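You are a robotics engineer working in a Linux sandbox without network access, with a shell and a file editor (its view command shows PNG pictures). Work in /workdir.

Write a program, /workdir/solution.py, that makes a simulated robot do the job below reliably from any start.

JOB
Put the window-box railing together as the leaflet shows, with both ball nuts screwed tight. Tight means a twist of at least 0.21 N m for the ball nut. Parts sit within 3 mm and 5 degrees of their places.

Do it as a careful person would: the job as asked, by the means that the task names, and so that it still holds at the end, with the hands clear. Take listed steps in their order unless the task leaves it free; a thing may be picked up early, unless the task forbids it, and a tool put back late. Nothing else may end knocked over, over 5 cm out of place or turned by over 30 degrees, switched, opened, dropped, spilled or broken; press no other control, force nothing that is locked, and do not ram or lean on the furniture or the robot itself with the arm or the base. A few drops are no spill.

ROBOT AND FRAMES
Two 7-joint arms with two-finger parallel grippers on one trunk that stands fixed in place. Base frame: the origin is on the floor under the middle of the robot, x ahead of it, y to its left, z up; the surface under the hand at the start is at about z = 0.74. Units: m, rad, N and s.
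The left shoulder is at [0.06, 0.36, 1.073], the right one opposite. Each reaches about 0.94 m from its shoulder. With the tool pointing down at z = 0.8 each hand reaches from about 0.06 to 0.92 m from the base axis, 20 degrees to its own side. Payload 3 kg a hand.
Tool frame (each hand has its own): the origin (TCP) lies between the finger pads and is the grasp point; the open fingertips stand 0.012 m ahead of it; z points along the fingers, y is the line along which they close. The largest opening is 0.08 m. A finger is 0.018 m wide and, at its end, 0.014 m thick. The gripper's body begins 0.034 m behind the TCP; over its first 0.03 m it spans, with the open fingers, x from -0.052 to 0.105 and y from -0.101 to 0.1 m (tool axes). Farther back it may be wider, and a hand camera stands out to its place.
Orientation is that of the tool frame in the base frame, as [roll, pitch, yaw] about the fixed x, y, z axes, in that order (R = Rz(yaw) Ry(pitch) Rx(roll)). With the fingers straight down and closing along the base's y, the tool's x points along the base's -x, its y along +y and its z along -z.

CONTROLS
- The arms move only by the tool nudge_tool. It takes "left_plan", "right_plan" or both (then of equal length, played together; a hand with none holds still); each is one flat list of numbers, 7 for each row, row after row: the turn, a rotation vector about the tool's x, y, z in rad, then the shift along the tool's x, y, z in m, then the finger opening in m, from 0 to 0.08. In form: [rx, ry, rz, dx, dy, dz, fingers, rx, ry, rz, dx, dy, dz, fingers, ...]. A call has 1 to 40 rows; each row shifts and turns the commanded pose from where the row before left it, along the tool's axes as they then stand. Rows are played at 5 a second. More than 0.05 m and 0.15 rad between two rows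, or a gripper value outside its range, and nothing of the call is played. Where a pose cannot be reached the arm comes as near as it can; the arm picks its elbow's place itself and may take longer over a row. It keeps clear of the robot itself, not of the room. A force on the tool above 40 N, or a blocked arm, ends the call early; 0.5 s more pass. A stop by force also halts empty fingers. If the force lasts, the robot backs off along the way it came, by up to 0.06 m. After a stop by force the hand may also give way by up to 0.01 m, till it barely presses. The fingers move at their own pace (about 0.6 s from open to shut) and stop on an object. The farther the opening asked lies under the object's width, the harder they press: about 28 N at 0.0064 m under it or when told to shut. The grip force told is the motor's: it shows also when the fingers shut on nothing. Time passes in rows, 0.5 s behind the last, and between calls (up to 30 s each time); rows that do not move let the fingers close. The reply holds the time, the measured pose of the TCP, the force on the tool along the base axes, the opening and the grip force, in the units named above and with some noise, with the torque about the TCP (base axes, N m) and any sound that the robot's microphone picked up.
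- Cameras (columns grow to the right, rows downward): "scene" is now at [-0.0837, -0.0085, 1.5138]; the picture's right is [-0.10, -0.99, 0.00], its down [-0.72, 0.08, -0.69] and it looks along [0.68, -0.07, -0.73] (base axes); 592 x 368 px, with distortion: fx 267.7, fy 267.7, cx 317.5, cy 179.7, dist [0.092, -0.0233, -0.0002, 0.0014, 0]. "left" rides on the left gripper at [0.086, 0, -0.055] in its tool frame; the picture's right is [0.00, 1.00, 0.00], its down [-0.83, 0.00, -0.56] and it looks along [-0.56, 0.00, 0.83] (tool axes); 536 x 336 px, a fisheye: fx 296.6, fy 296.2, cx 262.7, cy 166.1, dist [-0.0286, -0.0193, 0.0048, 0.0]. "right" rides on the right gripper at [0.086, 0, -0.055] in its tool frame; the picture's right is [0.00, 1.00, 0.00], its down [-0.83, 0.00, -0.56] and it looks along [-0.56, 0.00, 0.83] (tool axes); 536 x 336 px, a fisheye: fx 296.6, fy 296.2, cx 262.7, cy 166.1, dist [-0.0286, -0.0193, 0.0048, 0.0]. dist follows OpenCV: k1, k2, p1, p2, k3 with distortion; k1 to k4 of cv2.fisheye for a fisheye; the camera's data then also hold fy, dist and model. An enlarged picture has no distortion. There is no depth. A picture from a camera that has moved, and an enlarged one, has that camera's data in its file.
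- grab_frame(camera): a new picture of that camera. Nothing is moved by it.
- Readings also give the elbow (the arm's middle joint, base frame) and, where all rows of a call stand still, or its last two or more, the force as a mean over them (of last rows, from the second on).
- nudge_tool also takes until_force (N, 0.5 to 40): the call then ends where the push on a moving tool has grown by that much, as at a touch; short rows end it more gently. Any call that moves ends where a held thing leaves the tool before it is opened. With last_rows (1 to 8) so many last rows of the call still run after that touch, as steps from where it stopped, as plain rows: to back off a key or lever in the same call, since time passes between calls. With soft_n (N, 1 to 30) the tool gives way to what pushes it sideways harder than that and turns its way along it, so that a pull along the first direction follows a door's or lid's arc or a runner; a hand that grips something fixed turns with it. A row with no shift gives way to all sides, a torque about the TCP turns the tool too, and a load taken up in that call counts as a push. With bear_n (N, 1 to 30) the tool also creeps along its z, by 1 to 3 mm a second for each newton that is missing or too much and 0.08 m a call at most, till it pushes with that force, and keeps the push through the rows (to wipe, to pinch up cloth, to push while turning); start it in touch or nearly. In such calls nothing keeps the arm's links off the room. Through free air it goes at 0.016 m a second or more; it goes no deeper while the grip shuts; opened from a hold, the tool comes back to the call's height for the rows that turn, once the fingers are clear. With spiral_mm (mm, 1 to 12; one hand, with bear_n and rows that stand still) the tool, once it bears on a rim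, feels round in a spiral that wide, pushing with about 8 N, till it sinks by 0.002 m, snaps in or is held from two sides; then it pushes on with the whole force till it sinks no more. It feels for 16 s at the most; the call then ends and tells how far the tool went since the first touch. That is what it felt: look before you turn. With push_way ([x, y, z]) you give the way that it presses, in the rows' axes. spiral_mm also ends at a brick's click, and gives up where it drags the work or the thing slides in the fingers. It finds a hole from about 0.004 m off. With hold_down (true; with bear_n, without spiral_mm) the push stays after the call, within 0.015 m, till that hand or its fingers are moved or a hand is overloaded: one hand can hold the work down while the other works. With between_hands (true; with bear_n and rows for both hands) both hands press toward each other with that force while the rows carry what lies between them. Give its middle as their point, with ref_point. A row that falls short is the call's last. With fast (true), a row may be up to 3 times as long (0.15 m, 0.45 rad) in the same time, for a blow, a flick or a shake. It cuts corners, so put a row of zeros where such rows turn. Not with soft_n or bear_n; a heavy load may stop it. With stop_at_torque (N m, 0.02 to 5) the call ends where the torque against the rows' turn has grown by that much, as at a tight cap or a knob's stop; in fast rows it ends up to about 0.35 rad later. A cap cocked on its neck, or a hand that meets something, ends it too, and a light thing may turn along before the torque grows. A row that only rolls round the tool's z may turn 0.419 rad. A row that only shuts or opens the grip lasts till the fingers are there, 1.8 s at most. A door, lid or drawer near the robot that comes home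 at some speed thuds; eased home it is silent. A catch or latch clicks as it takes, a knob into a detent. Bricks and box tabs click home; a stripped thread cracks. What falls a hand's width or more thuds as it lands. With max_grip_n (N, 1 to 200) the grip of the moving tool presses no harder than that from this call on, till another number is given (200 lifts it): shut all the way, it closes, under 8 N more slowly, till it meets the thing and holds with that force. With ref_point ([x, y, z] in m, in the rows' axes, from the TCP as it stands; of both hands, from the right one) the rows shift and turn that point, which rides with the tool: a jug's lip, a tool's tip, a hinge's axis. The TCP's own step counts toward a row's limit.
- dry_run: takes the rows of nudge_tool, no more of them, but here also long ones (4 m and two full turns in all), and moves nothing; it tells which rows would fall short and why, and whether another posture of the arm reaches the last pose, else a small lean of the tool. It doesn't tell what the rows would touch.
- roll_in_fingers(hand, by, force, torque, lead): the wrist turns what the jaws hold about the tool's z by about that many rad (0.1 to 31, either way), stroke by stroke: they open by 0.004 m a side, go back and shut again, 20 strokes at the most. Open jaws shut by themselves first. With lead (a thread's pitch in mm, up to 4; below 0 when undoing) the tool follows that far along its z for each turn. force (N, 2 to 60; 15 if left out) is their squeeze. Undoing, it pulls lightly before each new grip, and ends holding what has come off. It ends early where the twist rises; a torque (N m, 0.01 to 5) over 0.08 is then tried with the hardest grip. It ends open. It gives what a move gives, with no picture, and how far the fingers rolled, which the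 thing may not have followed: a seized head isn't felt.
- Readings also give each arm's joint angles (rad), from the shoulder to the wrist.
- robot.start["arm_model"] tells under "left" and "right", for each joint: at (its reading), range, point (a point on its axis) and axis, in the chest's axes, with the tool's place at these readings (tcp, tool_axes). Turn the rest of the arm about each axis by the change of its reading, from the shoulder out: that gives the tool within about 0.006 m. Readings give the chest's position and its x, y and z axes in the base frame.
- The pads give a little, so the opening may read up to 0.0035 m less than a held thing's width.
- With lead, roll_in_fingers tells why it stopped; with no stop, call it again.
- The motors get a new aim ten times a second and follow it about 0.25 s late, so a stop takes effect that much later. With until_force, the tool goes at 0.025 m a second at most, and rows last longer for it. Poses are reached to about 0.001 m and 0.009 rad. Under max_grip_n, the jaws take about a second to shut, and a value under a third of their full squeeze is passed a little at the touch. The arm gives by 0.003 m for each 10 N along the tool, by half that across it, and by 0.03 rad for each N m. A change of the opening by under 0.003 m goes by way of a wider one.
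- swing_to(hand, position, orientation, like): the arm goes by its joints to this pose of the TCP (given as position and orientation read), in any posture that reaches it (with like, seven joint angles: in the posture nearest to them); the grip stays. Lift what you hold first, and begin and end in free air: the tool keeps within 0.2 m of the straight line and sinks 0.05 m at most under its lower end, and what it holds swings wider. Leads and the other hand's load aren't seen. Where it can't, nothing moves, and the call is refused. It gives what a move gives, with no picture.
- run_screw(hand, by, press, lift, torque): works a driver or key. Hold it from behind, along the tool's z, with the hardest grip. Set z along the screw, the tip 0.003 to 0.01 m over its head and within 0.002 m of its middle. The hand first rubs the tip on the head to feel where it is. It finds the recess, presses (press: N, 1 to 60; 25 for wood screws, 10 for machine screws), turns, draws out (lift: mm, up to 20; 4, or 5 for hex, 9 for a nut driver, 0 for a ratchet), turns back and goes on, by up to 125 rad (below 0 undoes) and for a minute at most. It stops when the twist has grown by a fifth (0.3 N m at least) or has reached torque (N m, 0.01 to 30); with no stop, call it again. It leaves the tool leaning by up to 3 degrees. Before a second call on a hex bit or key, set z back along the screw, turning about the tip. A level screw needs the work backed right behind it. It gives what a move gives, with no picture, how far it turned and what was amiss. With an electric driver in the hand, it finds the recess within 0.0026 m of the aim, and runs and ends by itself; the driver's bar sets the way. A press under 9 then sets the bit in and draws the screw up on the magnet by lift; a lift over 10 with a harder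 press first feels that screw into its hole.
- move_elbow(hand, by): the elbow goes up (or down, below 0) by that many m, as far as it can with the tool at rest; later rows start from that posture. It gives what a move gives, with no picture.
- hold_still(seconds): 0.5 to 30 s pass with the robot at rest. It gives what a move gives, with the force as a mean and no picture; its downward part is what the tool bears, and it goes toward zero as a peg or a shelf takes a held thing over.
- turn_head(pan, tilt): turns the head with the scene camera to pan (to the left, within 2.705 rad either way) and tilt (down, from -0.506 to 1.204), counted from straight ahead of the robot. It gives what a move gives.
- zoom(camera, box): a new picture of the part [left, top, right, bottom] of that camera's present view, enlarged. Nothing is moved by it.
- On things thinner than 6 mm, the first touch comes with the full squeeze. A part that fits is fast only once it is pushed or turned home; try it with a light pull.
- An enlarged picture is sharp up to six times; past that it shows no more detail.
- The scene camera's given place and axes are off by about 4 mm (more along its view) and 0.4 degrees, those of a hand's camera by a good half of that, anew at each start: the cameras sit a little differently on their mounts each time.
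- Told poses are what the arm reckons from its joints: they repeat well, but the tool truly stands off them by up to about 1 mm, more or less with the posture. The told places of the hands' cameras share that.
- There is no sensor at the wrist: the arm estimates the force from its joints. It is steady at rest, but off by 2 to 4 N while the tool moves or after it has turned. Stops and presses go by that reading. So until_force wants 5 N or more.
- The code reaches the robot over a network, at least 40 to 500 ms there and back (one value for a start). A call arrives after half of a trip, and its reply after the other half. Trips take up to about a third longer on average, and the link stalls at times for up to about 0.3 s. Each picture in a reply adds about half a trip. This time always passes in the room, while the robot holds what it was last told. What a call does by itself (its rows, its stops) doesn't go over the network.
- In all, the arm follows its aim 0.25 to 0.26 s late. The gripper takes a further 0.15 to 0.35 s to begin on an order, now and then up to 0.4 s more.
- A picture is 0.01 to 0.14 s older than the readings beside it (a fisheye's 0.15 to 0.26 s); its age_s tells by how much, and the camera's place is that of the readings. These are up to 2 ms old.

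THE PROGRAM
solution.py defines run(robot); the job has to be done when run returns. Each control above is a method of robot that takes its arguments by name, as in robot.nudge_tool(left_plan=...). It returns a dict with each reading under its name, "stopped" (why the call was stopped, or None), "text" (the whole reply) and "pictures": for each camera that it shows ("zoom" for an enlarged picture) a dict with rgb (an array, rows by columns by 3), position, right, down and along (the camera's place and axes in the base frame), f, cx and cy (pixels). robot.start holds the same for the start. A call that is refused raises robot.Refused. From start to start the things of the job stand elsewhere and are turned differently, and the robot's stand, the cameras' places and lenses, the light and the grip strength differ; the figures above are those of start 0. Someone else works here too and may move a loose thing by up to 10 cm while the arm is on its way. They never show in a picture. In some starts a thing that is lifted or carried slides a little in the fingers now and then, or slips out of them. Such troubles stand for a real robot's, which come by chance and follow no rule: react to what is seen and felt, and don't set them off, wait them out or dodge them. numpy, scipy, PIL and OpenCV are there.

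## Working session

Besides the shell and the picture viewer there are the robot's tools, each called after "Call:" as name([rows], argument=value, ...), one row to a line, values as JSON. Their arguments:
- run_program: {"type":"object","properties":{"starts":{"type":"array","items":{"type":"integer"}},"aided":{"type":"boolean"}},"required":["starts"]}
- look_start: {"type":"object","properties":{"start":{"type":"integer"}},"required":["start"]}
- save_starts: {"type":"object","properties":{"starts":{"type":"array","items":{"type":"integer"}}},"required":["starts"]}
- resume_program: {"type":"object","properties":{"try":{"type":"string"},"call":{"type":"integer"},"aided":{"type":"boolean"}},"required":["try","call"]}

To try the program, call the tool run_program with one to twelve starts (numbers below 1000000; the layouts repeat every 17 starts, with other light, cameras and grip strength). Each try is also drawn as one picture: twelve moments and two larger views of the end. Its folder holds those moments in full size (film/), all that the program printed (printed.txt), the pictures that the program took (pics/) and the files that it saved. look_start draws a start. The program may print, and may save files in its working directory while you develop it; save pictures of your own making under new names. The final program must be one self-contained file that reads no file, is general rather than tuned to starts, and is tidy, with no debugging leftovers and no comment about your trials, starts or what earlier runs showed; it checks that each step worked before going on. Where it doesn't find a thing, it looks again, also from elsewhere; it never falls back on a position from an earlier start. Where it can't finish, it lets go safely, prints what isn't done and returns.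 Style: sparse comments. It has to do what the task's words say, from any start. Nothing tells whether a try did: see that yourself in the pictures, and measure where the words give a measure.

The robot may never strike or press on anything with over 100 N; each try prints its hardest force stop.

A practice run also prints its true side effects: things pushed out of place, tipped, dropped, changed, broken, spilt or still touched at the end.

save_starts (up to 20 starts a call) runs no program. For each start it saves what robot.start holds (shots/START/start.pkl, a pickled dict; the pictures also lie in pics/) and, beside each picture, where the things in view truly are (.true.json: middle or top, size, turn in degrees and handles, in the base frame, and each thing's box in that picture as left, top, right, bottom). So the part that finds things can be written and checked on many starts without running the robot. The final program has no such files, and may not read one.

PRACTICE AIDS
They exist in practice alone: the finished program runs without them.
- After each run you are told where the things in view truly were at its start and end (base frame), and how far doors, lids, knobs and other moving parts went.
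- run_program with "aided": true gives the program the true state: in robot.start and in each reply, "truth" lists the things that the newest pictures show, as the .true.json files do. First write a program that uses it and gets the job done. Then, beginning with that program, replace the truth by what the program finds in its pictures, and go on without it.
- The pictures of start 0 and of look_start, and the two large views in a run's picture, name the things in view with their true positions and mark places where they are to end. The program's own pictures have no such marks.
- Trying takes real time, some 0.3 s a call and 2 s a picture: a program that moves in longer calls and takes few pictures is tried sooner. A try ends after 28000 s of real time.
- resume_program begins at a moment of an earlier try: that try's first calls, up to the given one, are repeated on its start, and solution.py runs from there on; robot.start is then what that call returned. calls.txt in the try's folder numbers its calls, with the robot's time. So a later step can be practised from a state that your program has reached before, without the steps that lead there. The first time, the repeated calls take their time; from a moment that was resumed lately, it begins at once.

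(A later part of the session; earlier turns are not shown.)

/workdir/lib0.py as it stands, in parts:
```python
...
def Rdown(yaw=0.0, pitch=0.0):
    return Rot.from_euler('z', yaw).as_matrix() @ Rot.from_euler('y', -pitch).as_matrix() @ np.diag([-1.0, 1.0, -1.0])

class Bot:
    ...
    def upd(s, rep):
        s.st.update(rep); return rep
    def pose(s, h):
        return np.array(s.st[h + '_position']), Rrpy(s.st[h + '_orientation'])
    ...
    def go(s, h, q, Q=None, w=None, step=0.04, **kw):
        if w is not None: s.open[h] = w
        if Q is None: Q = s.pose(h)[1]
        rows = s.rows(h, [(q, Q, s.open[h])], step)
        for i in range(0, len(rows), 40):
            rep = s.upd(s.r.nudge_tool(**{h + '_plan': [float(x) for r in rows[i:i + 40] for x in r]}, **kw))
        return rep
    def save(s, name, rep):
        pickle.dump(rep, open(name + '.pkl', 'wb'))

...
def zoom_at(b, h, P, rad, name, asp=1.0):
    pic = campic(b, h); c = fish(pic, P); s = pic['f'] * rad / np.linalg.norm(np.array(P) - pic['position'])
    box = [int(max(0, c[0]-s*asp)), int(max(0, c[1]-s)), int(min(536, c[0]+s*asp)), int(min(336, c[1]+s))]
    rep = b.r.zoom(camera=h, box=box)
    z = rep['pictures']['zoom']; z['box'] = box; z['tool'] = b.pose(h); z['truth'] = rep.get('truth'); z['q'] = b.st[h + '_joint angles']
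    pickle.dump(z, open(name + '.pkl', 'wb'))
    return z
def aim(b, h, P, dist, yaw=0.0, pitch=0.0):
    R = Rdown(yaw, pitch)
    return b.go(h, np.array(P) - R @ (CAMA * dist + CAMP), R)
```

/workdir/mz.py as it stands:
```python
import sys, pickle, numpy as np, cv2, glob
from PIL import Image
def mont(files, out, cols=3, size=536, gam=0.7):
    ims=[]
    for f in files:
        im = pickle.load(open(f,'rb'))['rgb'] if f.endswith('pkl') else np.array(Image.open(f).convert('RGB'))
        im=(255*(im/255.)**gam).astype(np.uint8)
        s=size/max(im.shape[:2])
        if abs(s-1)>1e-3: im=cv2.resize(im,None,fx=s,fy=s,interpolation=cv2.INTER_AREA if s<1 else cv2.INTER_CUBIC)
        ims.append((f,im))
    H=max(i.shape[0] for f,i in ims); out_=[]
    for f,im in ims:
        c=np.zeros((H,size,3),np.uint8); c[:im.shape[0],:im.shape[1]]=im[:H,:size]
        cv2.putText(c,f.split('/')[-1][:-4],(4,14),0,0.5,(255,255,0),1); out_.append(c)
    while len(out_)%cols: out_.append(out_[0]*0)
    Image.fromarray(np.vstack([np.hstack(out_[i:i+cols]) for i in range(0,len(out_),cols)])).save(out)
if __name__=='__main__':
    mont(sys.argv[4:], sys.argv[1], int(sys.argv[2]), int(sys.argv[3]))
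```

View /workdir/pics/a.png

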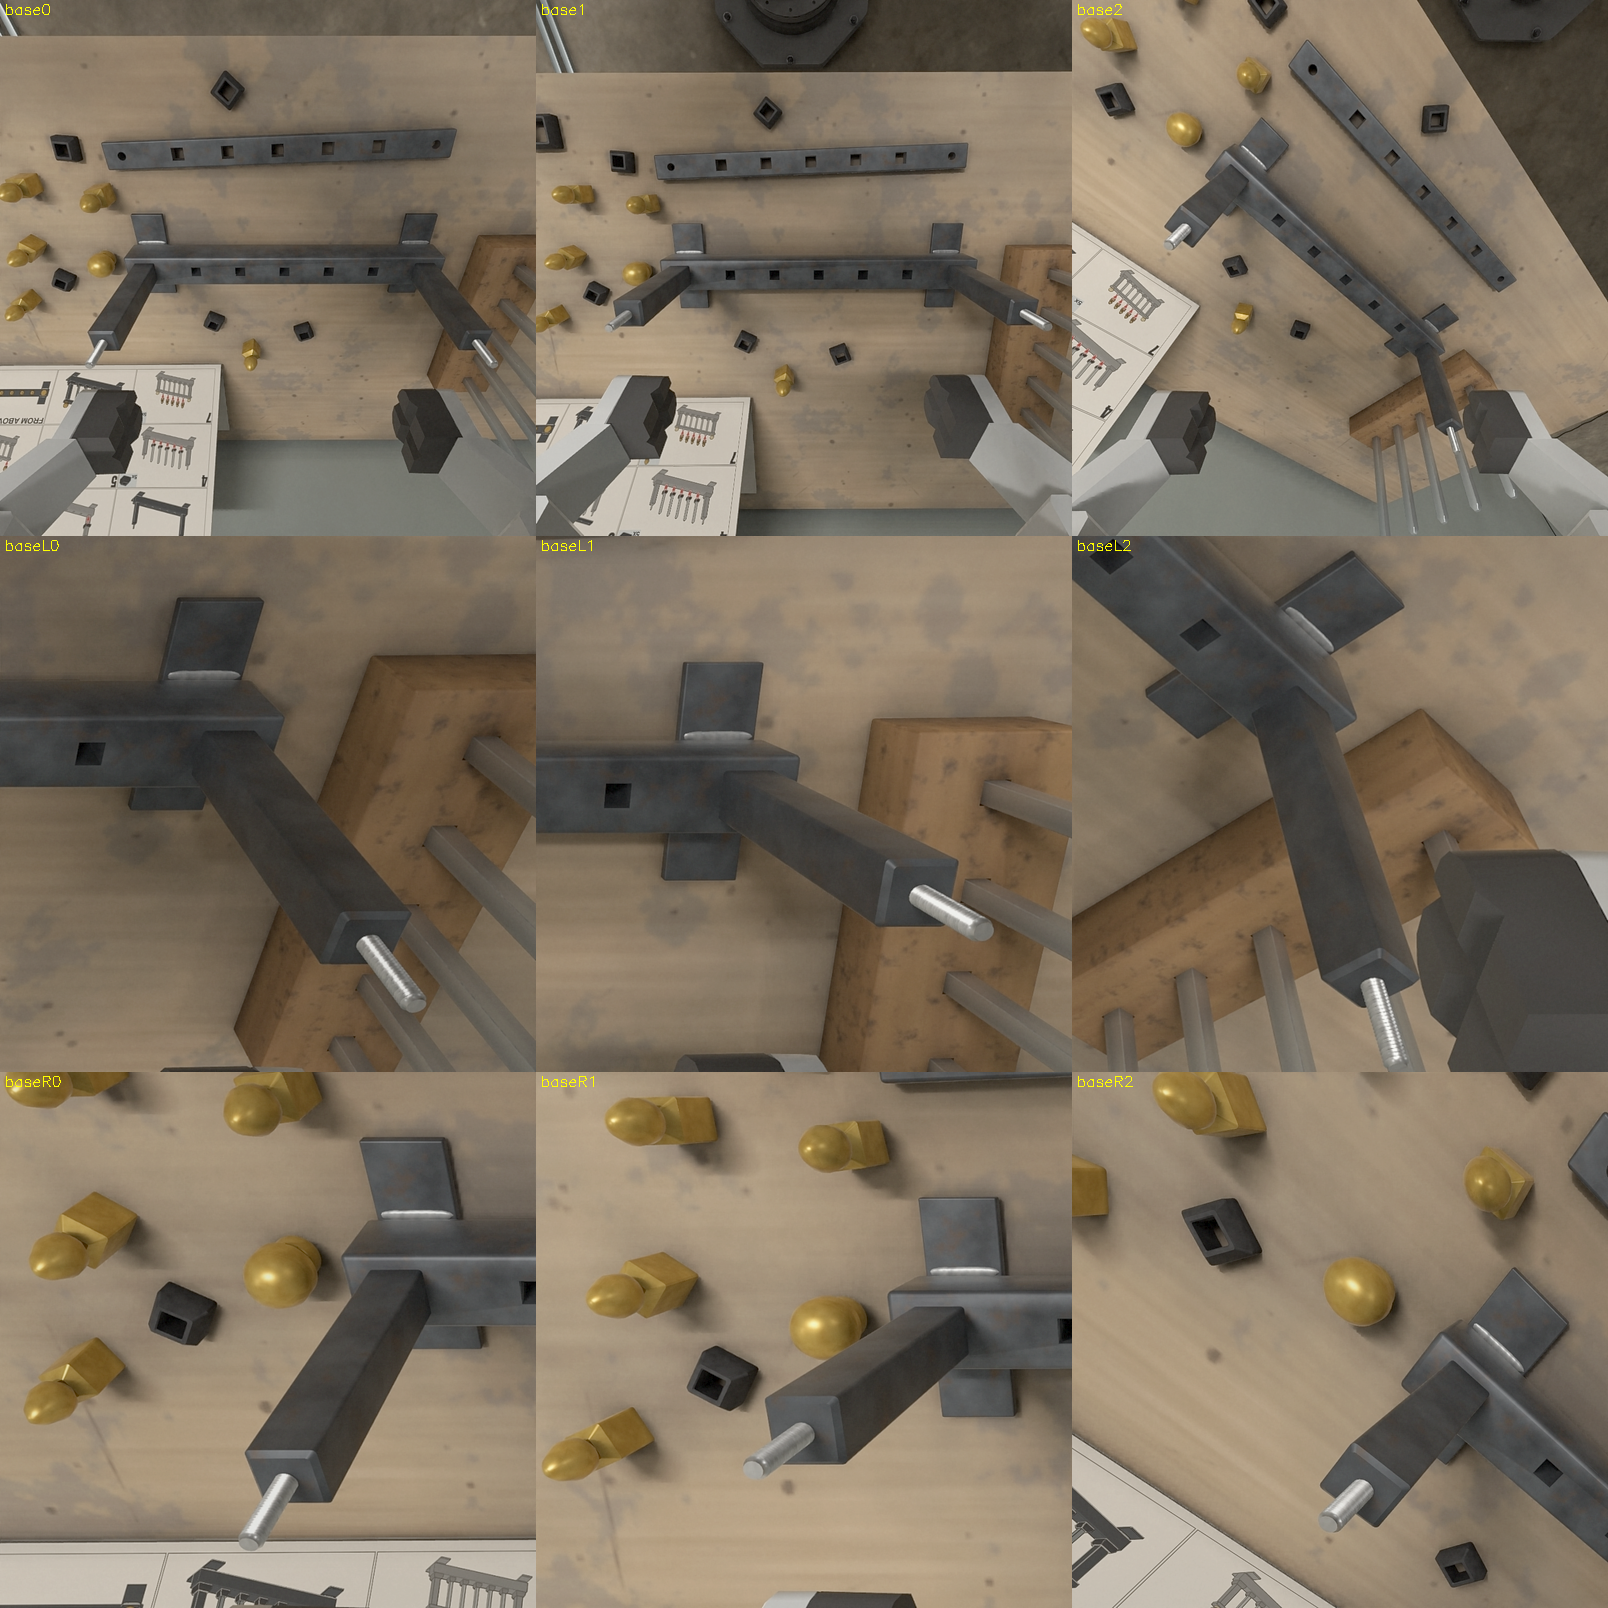

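View /workdir/pics/b.png

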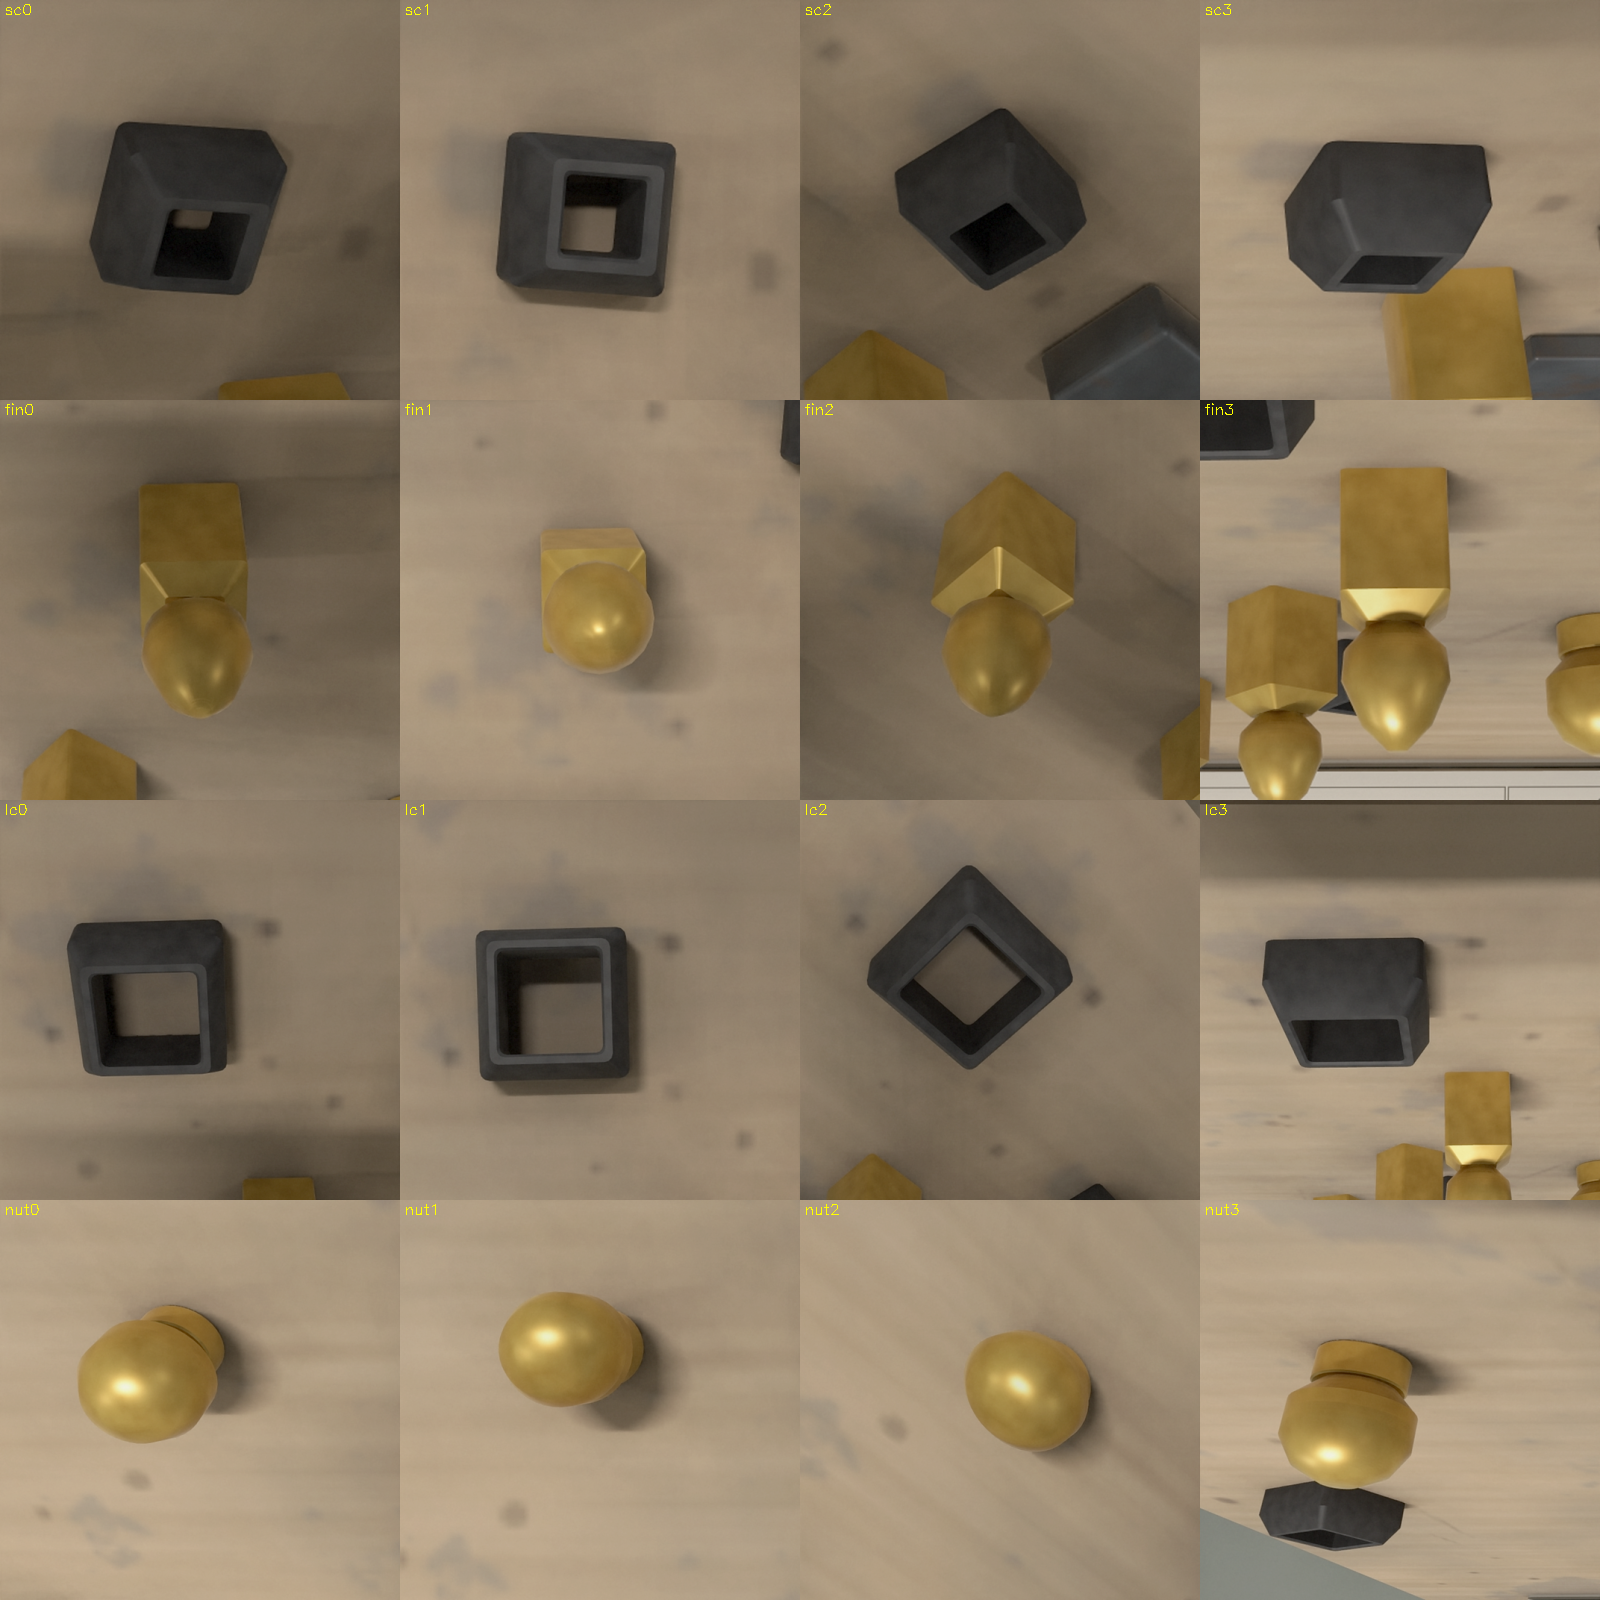

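```bash
cd /workdir; R=runs/004_start0; python3 mz.py pics/a.png 4 400 $R/rack?.pkl $R/tip?.pkl $R/railL?.pkl $R/base4.pkl $R/baseL4.pkl $R/baseR4.pkl $R/rail[01].pkl; python3 -c "
import pickle,glob
for f in sorted(glob.glob('$R/*.pkl'))[::4]:
    z=pickle.load(open(f,'rb')); print(f[16:],z['box'],z['rgb'].shape,z['f'],z['cx'],z['cy'])
"
```

```text
base0.pkl [77, 37, 447, 268] (536, 536, 3) 331.0 269.3 290.4
base4.pkl [71, 25, 451, 263] (536, 536, 3) 311.6 271.3 303.7
baseL3.pkl [292, 0, 453, 153] (536, 536, 3) 660.5 -65.6 545.2
baseR2.pkl [71, 0, 233, 151] (536, 536, 3) 653.2 601.4 545.4
fin1.pkl [229, 167, 329, 267] (536, 536, 3) 1489.6 179.5 -4.9
lc1.pkl [192, 70, 310, 188] (536, 536, 3) 1272.6 322.4 439.2
nut1.pkl [78, 122, 184, 228] (536, 536, 3) 1128.9 843.5 226.0
rack1.pkl [99, 5, 426, 256] (536, 536, 3) 370.1 268.2 333.8
rail1.pkl [32, 53, 396, 281] (536, 536, 3) 325.9 366.5 266.1
railL2.pkl [240, 87, 367, 166] (536, 536, 3) 1170.3 91.8 436.6
sc3.pkl [312, 118, 381, 187] (536, 536, 3) 1999.6 -328.6 367.3
tip3.pkl [271, 118, 347, 193] (536, 536, 3) 1999.6 -56.1 342.7
```

View /workdir/pics/a.png

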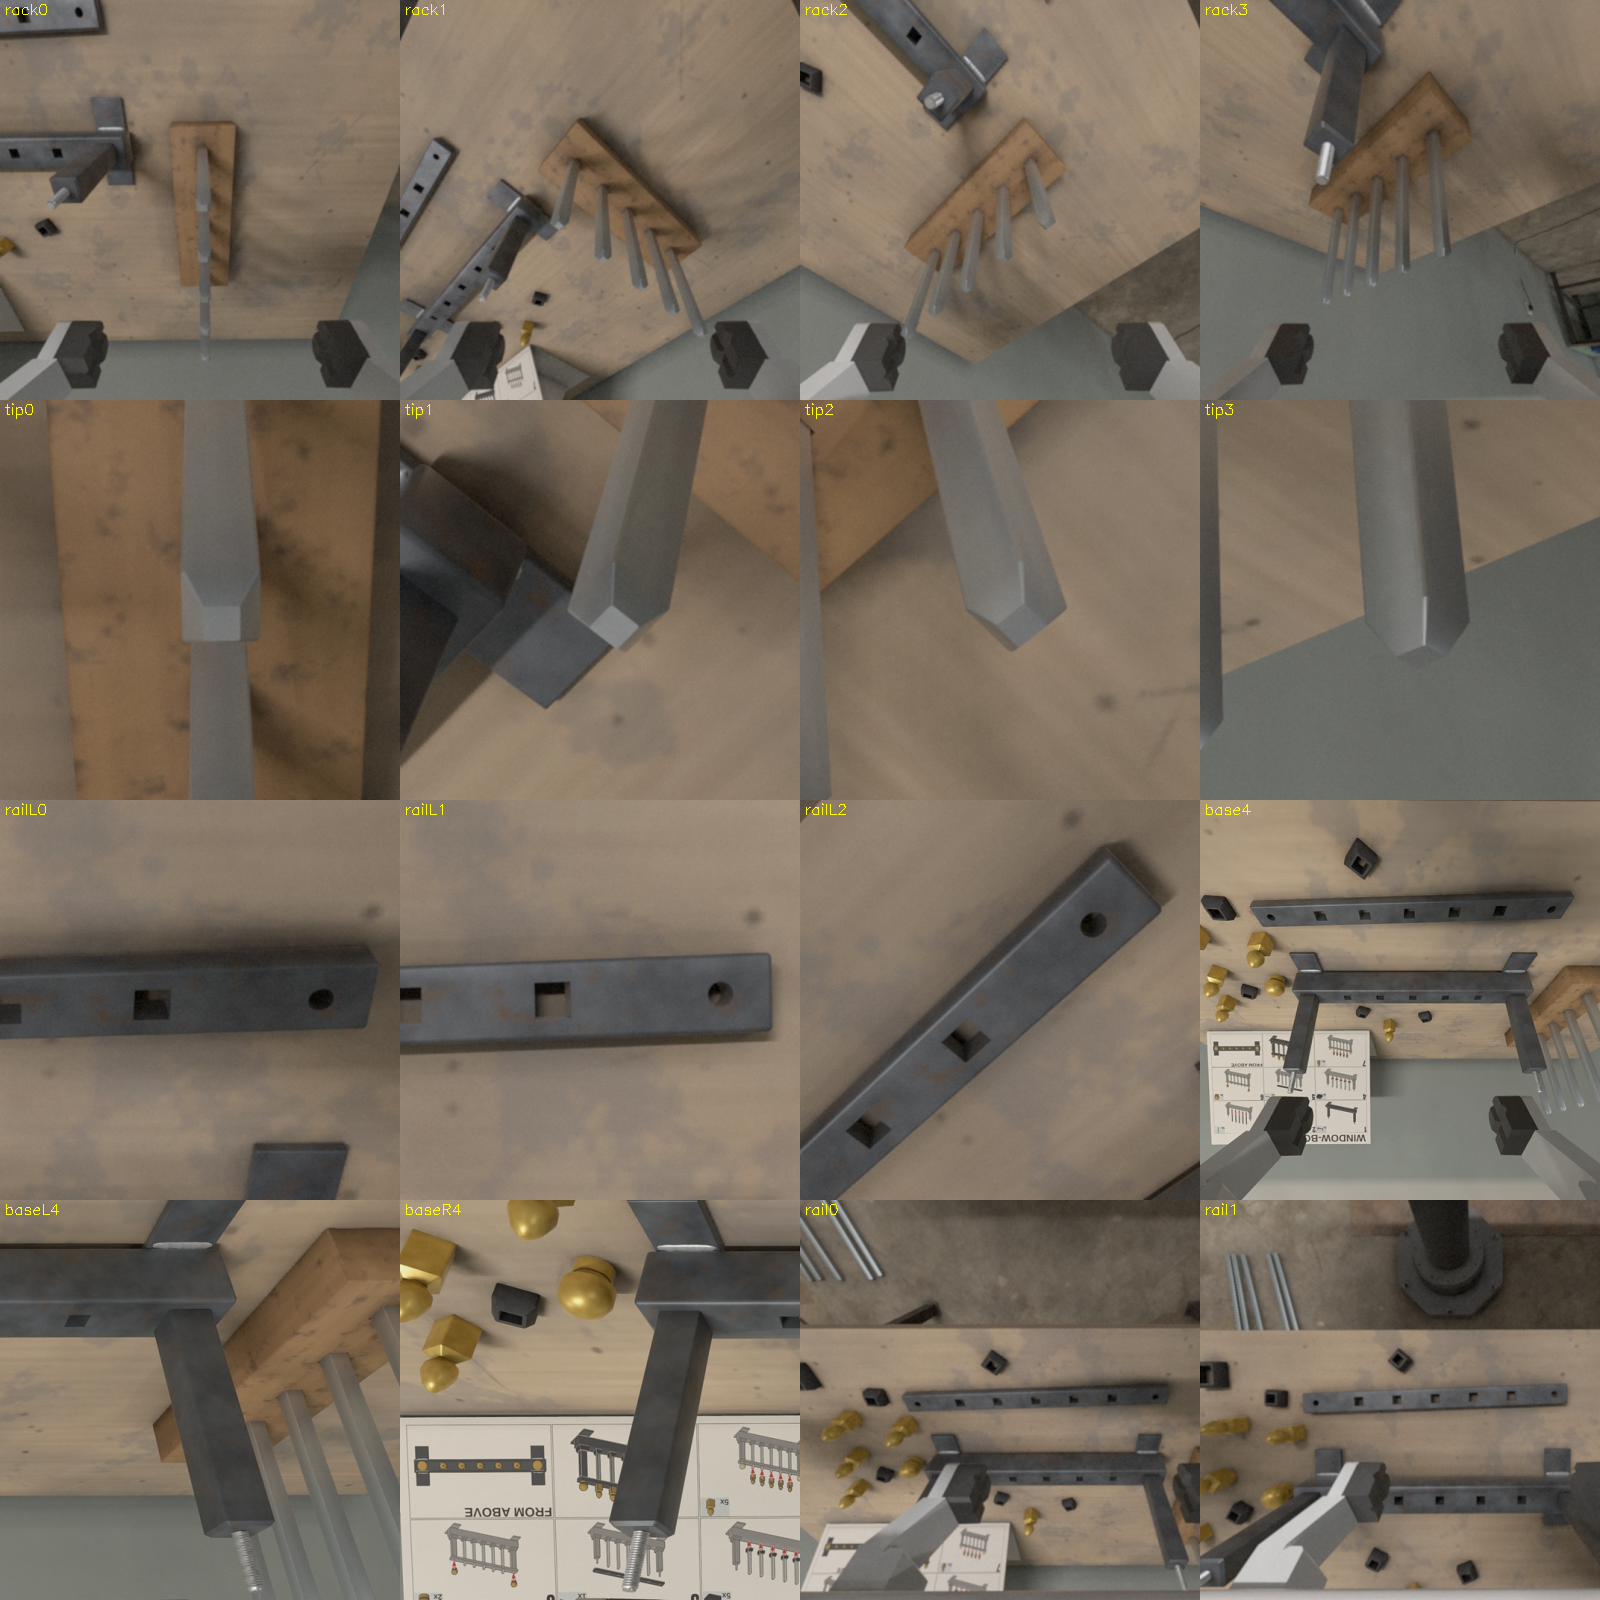

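```bash
cd /workdir; cat > ba0.py <<'E'
import pickle, glob, numpy as np, cv2, sys, time
from scipy.spatial.transform import Rotation as Rot
from scipy.optimize import least_squares
def cam(z, c):
    R = np.array([z['right'], z['down'], z['along']]).T
    u, _, vt = np.linalg.svd(R); R = u @ vt
    return z['position'] + R @ c[:3], R @ Rot.from_rotvec(c[3:6]).as_matrix()
def rays(z, c, uv):
    p, R = cam(z, c)
    d = np.c_[(uv[:, 0] - z['cx']) / z['f'], (uv[:, 1] - z['cy']) / z['f'], np.ones(len(uv))] @ R.T
    return p, d
def onplane(z, c, uv, h):
    p, d = rays(z, c, uv); return p + d * ((h - p[2]) / d[:, 2:3])
def proj(z, c, P):
    p, R = cam(z, c); q = (P - p) @ R
    return np.c_[z['cx'] + z['f'] * q[:, 0] / q[:, 2], z['cy'] + z['f'] * q[:, 1] / q[:, 2]]
def ortho(z, c, x0, y0, n, res, h=0.74):
    g = np.mgrid[0:n[0], 0:n[1]].reshape(2, -1).T
    P = np.c_[x0 + g[:, 0] * res, y0 + g[:, 1] * res, np.full(len(g), h)]
    uv = proj(z, c, P).astype(np.float32).reshape(n[0], n[1], 2)
    im = cv2.remap(z['rgb'], uv[..., 0], uv[..., 1], cv2.INTER_CUBIC)
    ok = (uv[..., 0] > 1) & (uv[..., 0] < 534) & (uv[..., 1] > 1) & (uv[..., 1] < 534)
    return im, ok
def matches(Z):
    res = 0.0006; x0, y0, n = 0.42, -0.5, (900, 1700); c = np.zeros(6)
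    O = []
    for z in Z:
        im, ok = ortho(z, c, x0, y0, n, res)
        f = cv2.GaussianBlur(im.astype(np.float32), (0, 0), 1.5) + 1
        wood = ok & (f[..., 0] / f[..., 2] > 1.12) & (f[..., 0] / f[..., 2] < 1.9) & (f[..., 0] > 45)
        g = np.log(f[..., 0]) * 2 - np.log(f[..., 2])
        g = g - cv2.GaussianBlur(g, (0, 0), 6)
        O.append((g, cv2.erode(wood.astype(np.uint8), np.ones((61, 61), np.uint8))))
    M = []
    for i in range(len(Z)):
        for j in range(i):
            m = O[i][1] & O[j][1]
            if m.sum() < 500: continue
            pts = cv2.goodFeaturesToTrack(O[i][0], 40, 0.1, 25, mask=m, blockSize=15)
            if pts is None: continue
            A = []; B = []
            for u, v in pts[:, 0].astype(int):
                if min(u, v) < 36 or v > n[0] - 37 or u > n[1] - 37: continue
                r = cv2.matchTemplate(O[j][0][v-35:v+36, u-35:u+36], O[i][0][v-18:v+19, u-18:u+19], cv2.TM_CCOEFF_NORMED)
                _, s, _, (a, b) = cv2.minMaxLoc(r)
                if s < 0.85 or min(a, b) < 1 or max(a, b) > 33: continue
                da = (r[b, a-1] - r[b, a+1]) / (2 * (r[b, a-1] - 2 * r[b, a] + r[b, a+1]))
                db = (r[b-1, a] - r[b+1, a]) / (2 * (r[b-1, a] - 2 * r[b, a] + r[b+1, a]))
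                A.append([x0 + v * res, y0 + u * res, 0.74]); B.append([x0 + (v + b + db - 17) * res, y0 + (u + a + da - 17) * res, 0.74])
            if A: M.append((i, j, proj(Z[i], c, np.array(A)), proj(Z[j], c, np.array(B))))
    return M
if __name__ == '__main__':
    R = 'runs/004_start0/'
    for hand, pats in (('right', ['base*', 'sc*', 'lc*', 'fin*', 'nut*']), ('left', ['ra*', 'tip*'])):
        F = sorted(f for p in pats for f in glob.glob(R + p + '.pkl')); Z = [pickle.load(open(f, 'rb')) for f in F]
        M = matches(Z); print(hand, len(M), sum(len(m[2]) for m in M))
        def res(x):
            for z, z0 in zip(Z, Z0): z['cx'] = z0[0] + x[7]; z['cy'] = z0[1] + x[8]
            return np.concatenate([(onplane(Z[i], x, a, 0.74 + x[6]) - onplane(Z[j], x, b, 0.74 + x[6]))[:, :2].ravel() for i, j, a, b in M]) * 1000
        Z0 = [(z['cx'], z['cy']) for z in Z]
        print('before', np.median(np.abs(res(np.zeros(9)))))
        s = least_squares(res, np.zeros(9), loss='soft_l1', f_scale=0.3, x_scale=[1e-3]*7+[1, 1])
        print(np.round(s.x[:7] * 1000, 2), s.x[7:], np.percentile(np.abs(s.fun), [50, 80, 95]))
        np.save(f'cal_{hand}.npy', s.x)
        k = 0
        for i, j, a, b in M:
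            r = s.fun[k:k + 2 * len(a)].reshape(-1, 2); k += 2 * len(a)
            if len(a) > 8: print(F[i][16:], F[j][16:], len(a), np.round(np.median(r, 0), 2), np.round(np.median(np.abs(r - np.median(r, 0)), 0), 2))
E
python3 ba0.py
```

```text
right 80 723
before 1.2949177756904109
[ 0.92 -0.89 -0.13  6.56  1.4   1.69 -1.08] [-0.07042825 -0.31891973] [0.33190198 0.66354009 1.20628151]
base3.pkl base0.pkl 14 [-0.36  0.45] [0.61 0.27]
base3.pkl base1.pkl 13 [-0.58  0.14] [0.25 0.38]
base4.pkl base0.pkl 39 [-0.27  0.23] [0.25 0.23]
base4.pkl base1.pkl 37 [-0.44 -0.26] [0.24 0.23]
base4.pkl base3.pkl 37 [ 0.02 -0.22] [0.39 0.27]
baseL0.pkl base0.pkl 12 [-0.19  0.2 ] [0.09 0.07]
baseL0.pkl base1.pkl 14 [-0.24 -0.21] [0.07 0.11]
baseL0.pkl base2.pkl 12 [0.13 0.01] [0.18 0.09]
baseL0.pkl base3.pkl 10 [ 0.45 -0.67] [0.13 0.21]
baseL0.pkl base4.pkl 9 [0.08 0.3 ] [0.26 0.37]
baseL1.pkl base0.pkl 26 [-0.49  0.04] [0.08 0.06]
baseL1.pkl base1.pkl 32 [-0.48 -0.26] [0.1  0.09]
baseL1.pkl base2.pkl 30 [-0.1  -0.19] [0.1  0.14]
baseL1.pkl base3.pkl 20 [ 0.15 -0.43] [0.16 0.13]
baseL1.pkl base4.pkl 18 [-0.38 -0.1 ] [0.09 0.09]
baseL1.pkl baseL0.pkl 17 [-0.26 -0.09] [0.08 0.05]
baseL2.pkl base0.pkl 10 [-0.64  0.48] [0.07 0.14]
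baseL2.pkl base1.pkl 11 [-0.71  0.32] [0.05 0.1 ]
baseL2.pkl base2.pkl 12 [-0.31  0.19] [0.06 0.14]
baseL2.pkl baseL1.pkl 12 [-0.19  0.45] [0.04 0.05]
baseL3.pkl base0.pkl 16 [-0.17  0.21] [0.11 0.13]
baseL3.pkl base1.pkl 16 [-0.05 -0.25] [0.09 0.11]
baseL3.pkl base2.pkl 16 [ 0.24 -0.07] [0.11 0.07]
baseL3.pkl base3.pkl 17 [ 0.47 -0.69] [0.09 0.19]
baseL3.pkl base4.pkl 12 [0.23 0.19] [0.23 0.18]
baseL3.pkl baseL0.pkl 12 [ 0.13 -0.03] [0.05 0.11]
baseL3.pkl baseL1.pkl 14 [0.31 0.09] [0.04 0.05]
baseR1.pkl base0.pkl 9 [-0.16  0.28] [0.13 0.14]
baseR1.pkl base1.pkl 11 [ 0.   -1.03] [0.19 0.1 ]
baseR1.pkl baseR0.pkl 9 [0.4  0.55] [0.07 0.08]
baseR3.pkl base0.pkl 13 [0.14 0.83] [0.13 0.28]
baseR3.pkl base3.pkl 15 [ 0.06 -1.05] [0.53 0.38]
baseR3.pkl baseR0.pkl 12 [0.87 1.03] [0.16 0.08]
left 39 390
before 1.6119949132205185
[-2.89  3.34 -1.45  3.06  0.11  3.96 -0.84] [-0.24632704 -0.40906161] [0.2596172  0.59153972 1.20763781]
rack1.pkl rack0.pkl 27 [-0.43 -0.02] [0.25 0.18]
rack2.pkl rack0.pkl 22 [-0.72 -0.23] [0.23 0.2 ]
rack2.pkl rack1.pkl 24 [-0.35 -0.39] [0.29 0.72]
rack3.pkl rack0.pkl 13 [-1.48 -0.17] [0.07 0.08]
rack3.pkl rack1.pkl 12 [-0.81 -0.31] [0.2  0.38]
rack3.pkl rack2.pkl 18 [-0.75  0.23] [0.19 0.24]
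rail1.pkl rack0.pkl 17 [-0.37  0.1 ] [0.13 0.17]
rail1.pkl rack1.pkl 12 [-0.23  0.01] [0.21 0.13]
rail1.pkl rail0.pkl 17 [-0.59  0.16] [0.19 0.2 ]
rail2.pkl rack0.pkl 12 [-0.56  0.01] [0.13 0.07]
rail2.pkl rack1.pkl 9 [-0.12 -0.07] [0.14 0.31]
rail2.pkl rail0.pkl 17 [-0.58 -0.08] [0.13 0.29]
rail2.pkl rail1.pkl 25 [-0.37  0.1 ] [0.2  0.15]
railL0.pkl rack0.pkl 11 [ 0.04 -0.04] [0.08 0.08]
railL0.pkl rail0.pkl 11 [0.03 0.11] [0.07 0.05]
railL0.pkl rail1.pkl 11 [0.43 0.  ] [0.07 0.1 ]
railL0.pkl rail2.pkl 11 [ 0.57 -0.02] [0.18 0.12]
railL1.pkl rail1.pkl 9 [-0.17 -0.05] [0.09 0.05]
railL1.pkl rail2.pkl 10 [ 0.09 -0.09] [0.08 0.15]
railL1.pkl railL0.pkl 9 [-0.46  0.  ] [0.1  0.03]
railL2.pkl railL0.pkl 9 [-0.34  0.12] [0.06 0.04]
```

```bash
cd /workdir; cat > tri.py <<'E'
from ba0 import *
R='runs/004_start0/'
L=lambda n: pickle.load(open(R+n+'.pkl','rb'))
cr=np.load('cal_right.npy'); cl=np.load('cal_left.npy')
def tri(obs,c=cr):
    A=np.zeros((3,3)); b=np.zeros(3)
    for n,uv in obs:
        p,d=rays(L(n),c,np.array([uv],float)); d=d[0]/np.linalg.norm(d); M=np.eye(3)-np.outer(d,d); A+=M; b+=M@p
    X=np.linalg.solve(A,b); return np.round(X,4),[np.round(proj(L(n),c,X[None])[0]-uv,1) for n,uv in obs]
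print('stud top L',tri([('baseL0',(416,1003-536)),('baseL1',(983-536,929-536))]))
print('stud top R',tri([('baseR0',(249,1543-1072)),('baseR1',(753-536,1470-1072)),('baseR2',(1330-1072,1523-1072))]))
print('stud foot R',tri([('baseR0',(287,1483-1072)),('baseR1',(805-536,1434-1072)),('baseR2',(1362-1072,1491-1072))]))
print('hole L',tri([('baseL0',(90,753-536)),('baseL1',(618-536,795-536)),('baseL2',(1200-1072,634-536))]))
print('holes',[tri([('base0',(a,271)),('base1',(b-536,274)),('base2',(c-1072,d))])[0] for a,b,c,d in ((196,730,1278,220),(240,774,1314,252),(284,818,1345,280),(329,863,1373,305),(373,907,1399,328))])
print('foot cornerR',tri([('baseR0',(361,1138-1072)),('baseR1',(919-536,1198-1072)),('baseR2',(1516-1072,1269-1072))]))
print('foot cornerR2',tri([('baseR0',(446,1138-1072)),('baseR1',(1000-536,1198-1072)),('baseR2',(1567-1072,1317-1072))]))
print('tube cornerR',tri([('baseR0',(343,1260-1072)),('baseR1',(889-536,1295-1072))]))
print('tube cornerL',tri([('baseL0',(283,717-536)),('baseL1',(799-536,758-536)),('baseL2',(1356-1072,717-536))]))
print('post top cornerR',tri([('baseR0',(246,1452-1072)),('baseR1',(768-536,1398-1072))]), tri([('baseR0',(315,1452-1072)),('baseR1',(838-536,1398-1072))]))
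s=536/400
print('rail holes',tri([('railL0',(152*s,205*s)),('railL1',(153*s,200*s)),('railL2',(166*s,242*s))],cl),tri([('railL0',(321*s,199*s)),('railL1',(320*s,193*s)),('railL2',(293*s,124*s))],cl))
print('tip',tri([('tip0',(221*s,222*s)),('tip1',(217*s,227*s)),('tip2',(217*s,226*s))],cl))
print('rack', tri([('rack0',(171*s,123*s)),('rack1',(140*s,165*s)),('rack2',(224*s,120*s))],cl), tri([('rack0',(237*s,123*s)),('rack1',(183*s,119*s)),('rack2',(266*s,166*s))],cl))
E
python3 tri.py
```

```text
stud top L (array([0.6893, 0.2259, 0.9449]), [array([0.1, 0. ]), array([-0.1, -0. ])])
stud top R (array([ 0.6901, -0.1244,  0.9449]), [array([1.3, 0.4]), array([ 0., -2.]), array([-1.7,  0.4])])
stud foot R (array([ 0.6908, -0.1241,  0.9158]), [array([1.9, 0. ]), array([-1.8, -0.1]), array([-0. , -0.2])])
hole L (array([0.6901, 0.1632, 0.7847]), [array([ 0.2, -0.3]), array([-0.3,  0. ]), array([-0.1,  0.3])])
holes [array([ 0.6908, -0.0612,  0.783 ]), array([ 0.6898, -0.0049,  0.7856]), array([0.6902, 0.0507, 0.7853]), array([0.6914, 0.108 , 0.7827]), array([0.6908, 0.1636, 0.7844])]
foot cornerR (array([ 0.6299, -0.1429,  0.7449]), [array([0.8, 1.6]), array([ 0.7, -1.9]), array([-1.2, -0.6])])
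foot cornerR2 (array([ 0.6322, -0.1065,  0.7328]), [array([ 0.3, -3. ]), array([-1.8, -0.2]), array([-0.8,  2.8])])
tube cornerR (array([ 0.6724, -0.1471,  0.7859]), [array([ 0.7, -0. ]), array([-0.7, -0. ])])
tube cornerL (array([0.6718, 0.2501, 0.7829]), [array([ 0.5, -0.6]), array([-0.4, -0.8]), array([-1.1,  1.1])])
post top cornerR (array([ 0.679 , -0.1364,  0.9127]), [array([ 1.6, -0.2]), array([-1.7, -0. ])]) (array([ 0.679 , -0.1125,  0.9127]), [array([ 1.3, -0.2]), array([-1.3, -0. ])])
rail holes (array([0.5485, 0.1521, 0.7541]), [array([ 0.3, -0.1]), array([-0.1,  0.1]), array([-0.1,  0.1])]) (array([0.5461, 0.2151, 0.7536]), [array([-0. , -0.6]), array([0.8, 0.4]), array([-0.4,  0.6])])
tip (array([0.6916, 0.3512, 0.9506]), [array([-0.5,  2.5]), array([ 0.6, -0.5]), array([ 1.6, -2. ])])
rack (array([0.6612, 0.3095, 0.7543]), [array([-0.2,  0.6]), array([0.7, 0.3]), array([ 1., -1.])]) (array([0.6618, 0.3982, 0.7541]), [array([-0.3,  0.6]), array([-1.9, -2.1]), array([-1.5,  1.5])])
```

```bash
cd /workdir; cat >> lib0.py <<'E'
def err(b, h, q, Q):
    p, R = b.pose(h)
    return np.round((p - q) * 1000, 2), np.round(Rot.from_matrix(R @ Q.T).as_rotvec() * 1000, 1)
def fine(b, h, q, Q, n=2, w=None, step=0.04):
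    for i in range(n):
        rep = b.go(h, q, Q, w, step); print('  err', *err(b, h, q, Q), rep[h + '_wrist_force'], rep['time_s'], rep['stopped'])
    return rep
def grip(b, h, w, **kw):
    b.open[h] = w
    rep = b.upd(b.r.nudge_tool(**{h + '_plan': [0, 0, 0, 0, 0, 0, w] * 3}, **kw)); print('  grip', rep[h + '_width'], rep[h + '_grip_force'], rep[h+'_position'], rep[h + '_wrist_force'], rep['time_s'], extra(rep)); return rep
def extra(rep):
    return [l for l in rep['text'].split('\n') if not l.startswith(('left_', 'right_', 'chest', 'head', 'time_s', 'left joints', 'right joints'))]
def tr(b, name, near):
    T = [t for t in b.r.grab_frame(camera='scene')['truth'] if t['name'] == name]
    t = min(T, key=lambda t: np.linalg.norm(np.array(t['centre'][:2]) - near[:2])); print('  TRUE', t); return t
E
cat lib0.py > solution.py; cat >> solution.py <<'E'

def run(robot):
    b = Bot(robot); A = np.array
    b.go('right', [0.45, -0.2, 1.1], Rdown())
    b.go('left', [0.45, 0.2, 1.1], Rdown())
    b.go('right', [0.45, -0.12, 1.1], Rdown(1.57, 0.6))
    for i, y in enumerate([0, 1.57, -1.57]):
        b.go('left', [0.45, 0.2, 1.05], Rdown(y))
        zoom_at(b, 'right', [0.45, 0.2, 1.12], 0.15, f'hand{i}')
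    b.go('right', [0.45, -0.35, 1.1], Rdown())
    h = 'left'; Q = Rdown(0.012)
    fine(b, h, [0.6914, 0.3512, 1.0], Q, 3, 0.04)
    for i in range(3):
        b.upd(robot.hold_still(seconds=0.5)); print('hold', *err(b, h, [0.6914, 0.3512, 1.0], Q))
    zoom_at(b, h, b.pose(h)[0], 0.04, 'fingers40')
    fine(b, h, [0.6914, 0.3512, 0.93], Q, 2)
    zoom_at(b, h, b.pose(h)[0], 0.04, 'pk_open')
    grip(b, h, 0.0)
    zoom_at(b, h, b.pose(h)[0], 0.03, 'pk_shut')
    fine(b, h, [0.6914, 0.3512, 0.98], Q, 1, step=0.01)
    fine(b, h, [0.6914, 0.3512, 1.16], Q, 1)
    Q = Rdown()
    fine(b, h, [0.690, 0.1628, 1.16], Q, 1)
    fine(b, h, [0.690, 0.1628, 0.985], Q, 3)
    zoom_at(b, h, [0.690, 0.1628, 0.795], 0.03, 'pk_low')
    zoom_at(b, h, b.pose(h)[0], 0.03, 'pk_top')
    b.go('right', [0.6, -0.2, 1.1], Rdown())
    aim(b, 'right', [0.690, 0.1628, 0.8], 0.3, 0.9, 0.2)
    zoom_at(b, 'right', [0.690, 0.1628, 0.795], 0.03, 'pk_side')
    b.go('right', [0.45, -0.35, 1.1], Rdown())
    rep = b.go(h, [0.690, 0.1628, 0.92], Q, step=0.004, until_force=8); print(rep['text'])
    zoom_at(b, h, [0.690, 0.1628, 0.795], 0.03, 'pk_in')
    grip(b, h, 0.04)
    fine(b, h, [0.690, 0.1628, 1.05], Q, 1)
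    tr(b, 'picket', [0.69, 0.16])
    # small collar with left hand
    Q = Rdown(np.radians(49 - 90))
    fine(b, h, [0.496, -0.012, 1.05], Q, 1, 0.05)
    fine(b, h, [0.496, -0.012, 0.80], Q, 2)
    zoom_at(b, h, [0.496, -0.012, 0.748], 0.03, 'sc_pre')
    fine(b, h, [0.496, -0.012, 0.7535], Q, 2, step=0.02)
    zoom_at(b, h, [0.496, -0.012, 0.748], 0.03, 'sc_open')
    grip(b, h, 0.0)
    zoom_at(b, h, [0.496, -0.012, 0.748], 0.025, 'sc_shut')
    fine(b, h, [0.496, -0.012, 1.0], Q, 1)
    Q = Rdown()
    fine(b, h, [0.690, 0.1628, 1.0], Q, 1)
    fine(b, h, [0.690, 0.1628, 0.985], Q, 2)
    zoom_at(b, h, [0.690, 0.1628, 0.972], 0.03, 'sc_over')
    rep = b.go(h, [0.690, 0.1628, 0.93], Q, step=0.004, until_force=8); print(rep['text'])
    zoom_at(b, h, [0.690, 0.1628, 0.93], 0.03, 'sc_on')
    grip(b, h, 0.045)
    zoom_at(b, h, [0.690, 0.1628, 0.79], 0.03, 'sc_down')
    fine(b, h, [0.690, 0.1628, 1.05], Q, 1)
    tr(b, 'small collar', [0.69, 0.16]); tr(b, 'picket', [0.69, 0.16])
    b.go('left', [0.45, 0.45, 1.1], Rdown())
E
```

```text
(no output)
```

Call:
run_program(starts=[0], aided=true)

```text
start 0: the program ran to its end; ended at 87 s after 61 calls; force stops 0; side effects: none; picture: runs/005_start0/film.png
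truly, at the start (base frame, m): picket middle [0.691, 0.351, 0.848], turned -89.0 degrees; small collar middle [0.803, -0.055, 0.748], turned -117.0 degrees; finial middle [0.673, -0.283, 0.768], turned 143.0 degrees; picket middle [0.743, 0.352, 0.848], turned -89.0 degrees; small collar middle [0.552, -0.198, 0.748], turned 176.0 degrees; finial middle [0.858, 0.002, 0.768], turned -149.0 degrees; picket middle [0.795, 0.352, 0.848], turned -89.0 degrees; small collar middle [0.496, -0.012, 0.748], turned 139.0 degrees; finial middle [0.603, -0.172, 0.768], turned -173.0 degrees; picket middle [0.847, 0.353, 0.848], turned -89.0 degrees; small collar middle [0.727, -0.262, 0.748], turned -31.0 degrees; finial middle [0.591, -0.257, 0.768], turned 1.0 degrees; picket middle [0.899, 0.353, 0.848], turned -89.0 degrees; small collar middle [0.824, 0.086, 0.748], turned 23.0 degrees; finial middle [0.759, -0.323, 0.768], turned 113.0 degrees; top rail middle [0.552, 0.04, 0.747], turned -88.0 degrees
truly, at the end (base frame, m): picket middle [0.69, 0.162, 0.851], turned -90.0 degrees; small collar middle [0.803, -0.055, 0.748], turned -117.0 degrees; finial middle [0.673, -0.283, 0.768], turned 143.0 degrees; picket middle [0.743, 0.352, 0.848], turned -89.0 degrees; small collar middle [0.552, -0.198, 0.748], turned 176.0 degrees; finial middle [0.858, 0.002, 0.768], turned -149.0 degrees; picket middle [0.795, 0.352, 0.848], turned -89.0 degrees; small collar middle [0.69, 0.162, 0.794], turned -176.0 degrees; finial middle [0.603, -0.172, 0.768], turned -173.0 degrees; picket middle [0.847, 0.353, 0.848], turned -89.0 degrees; small collar middle [0.727, -0.262, 0.748], turned -31.0 degrees; finial middle [0.591, -0.257, 0.768], turned 1.0 degrees; picket middle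 [0.899, 0.353, 0.848], turned -89.0 degrees; small collar middle [0.824, 0.086, 0.748], turned 23.0 degrees; finial middle [0.759, -0.323, 0.768], turned 113.0 degrees; top rail middle [0.552, 0.04, 0.747], turned -88.0 degrees
-0.0001, -0.0001, 1.0731]
chest axes: [[1.0, 0.0, 0.0], [0.0, 1.0, 0.0], [0.0, 0.0, 1.0]]
head pan, tilt: [-0.105, 0.815]
stopped in row 16 (left hand): the force on the tool changed by as much as was asked; the commanded pose now lies on the row's line, as far along as the tool got
  grip 0.0399 0.1 [0.6908, 0.1627, 0.9325] [-0.7, 0.9, -0.1] 56.6 []
  err [-0.6  0.6  0.3] [-1.6 -4.   0.6] [0.5, -0.8, -0.1] 58.0 None
  TRUE {'name': 'picket', 'centre': [0.69, 0.162, 0.851], 'size': [0.012, 0.012, 0.205], 'yaw': -90.0, 'tilt': 0, 'foot_top_z': [0.749, 0.954]}
  err [ 1.4 -0.5 -0.5] [5.8 4.2 2. ] [1.6, -0.1, 1.0] 60.4 None
  err [-0.1 -1.   0.2] [-0.1 -2.6  3. ] [0.1, 0.8, 0.2] 62.5 None
  err [ 0.  -0.2  0. ] [-2.1 -4.8  4. ] [0.2, 0.2, 0.4] 63.5 None
  err [ 0.2  0.8 -0.2] [ 1.4  4.1 -5. ] [-0.5, 0.1, 0.8] 65.1 None
  err [-0.1 -0.9 -0.1] [ 1.4  4.1 -5. ] [0.4, 1.7, 1.6] 66.0 None
  grip 0.0252 27.6 [0.496, -0.0128, 0.7533] [-0.3, -0.6, 1.0] 68.2 []
  err [-1.1  0.5  0.7] [-1.6 -1.2 -0. ] [0.6, 1.3, -1.1] 70.7 None
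  err [ 0.3 -0.8  0.5] [ 3.6 -3.   0.6] [-0.6, -0.1, 0.2] 72.8 None
  err [0.3 0.5 0.3] [-3.6 -2.  -1.6] [-0.1, 0.1, -0.6] 73.7 None
  err [-0.9 -0.4  0. ] [-1.6  0.  -1.6] [0.5, -1.0, -0.1] 74.6 None
time_s: 78.4
left_position: [0.6903, 0.1626, 0.9301]
left_orientation: [3.136, 0.0, -3.136]
left_wrist_force: [0.0, 2.7, 0.4]
left_wrist_torque: [-0.37, 0.02, 0.13]
left_width: 0.0252
left_grip_force: 28.1
left_joint angles: [-1.836, -1.222, 1.705, 1.669, 1.229, 1.41, -0.307]
left_elbow: [0.2182, 0.0907, 1.171]
right_position: [0.451, -0.3511, 1.1008]
right_orientation: [-3.142, -0.002, -3.135]
right_wrist_force: [0.2, 0.2, 0.0]
right_wrist_torque: [-0.06, 0.12, 0.04]
right_width: 0.0801
right_grip_force: 0.1
right_joint angles: [-0.73, -0.646, 0.651, 2.478, 0.396, 1.232, -0.328]
right_elbow: [-0.009, -0.231, 1.365]
left joints allow a turn about the tool's z of: [3.665, -2.269]
chest position: [-0.0001, -0.0001, 1.0731]
chest axes: [[1.0, 0.0, 0.0], [0.0, 1.0, 0.0], [0.0, 0.0, 1.0]]
head pan, tilt: [-0.105, 0.815]
  grip 0.0451 0.0 [0.6904, 0.1627, 0.9299] [-0.4, 1.7, -0.3] 80.5 ['heard: thud']
  err [0.6 0.  0.1] [ 5.6  5.  -3.6] [1.5, 0.9, -1.1] 82.4 None
  TRUE {'name': 'small collar', 'centre': [0.69, 0.162, 0.794], 'size': [0.026, 0.026, 0.017], 'yaw': -176.0, 'tilt': 0, 'foot_top_z': [0.786, 0.803]}
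  TRUE {'name': 'picket', 'centre': [0.69, 0.162, 0.851], 'size': [0.012, 0.012, 0.205], 'yaw': -90.0, 'tilt': 0, 'foot_top_z': [0.749, 0.954]}
```

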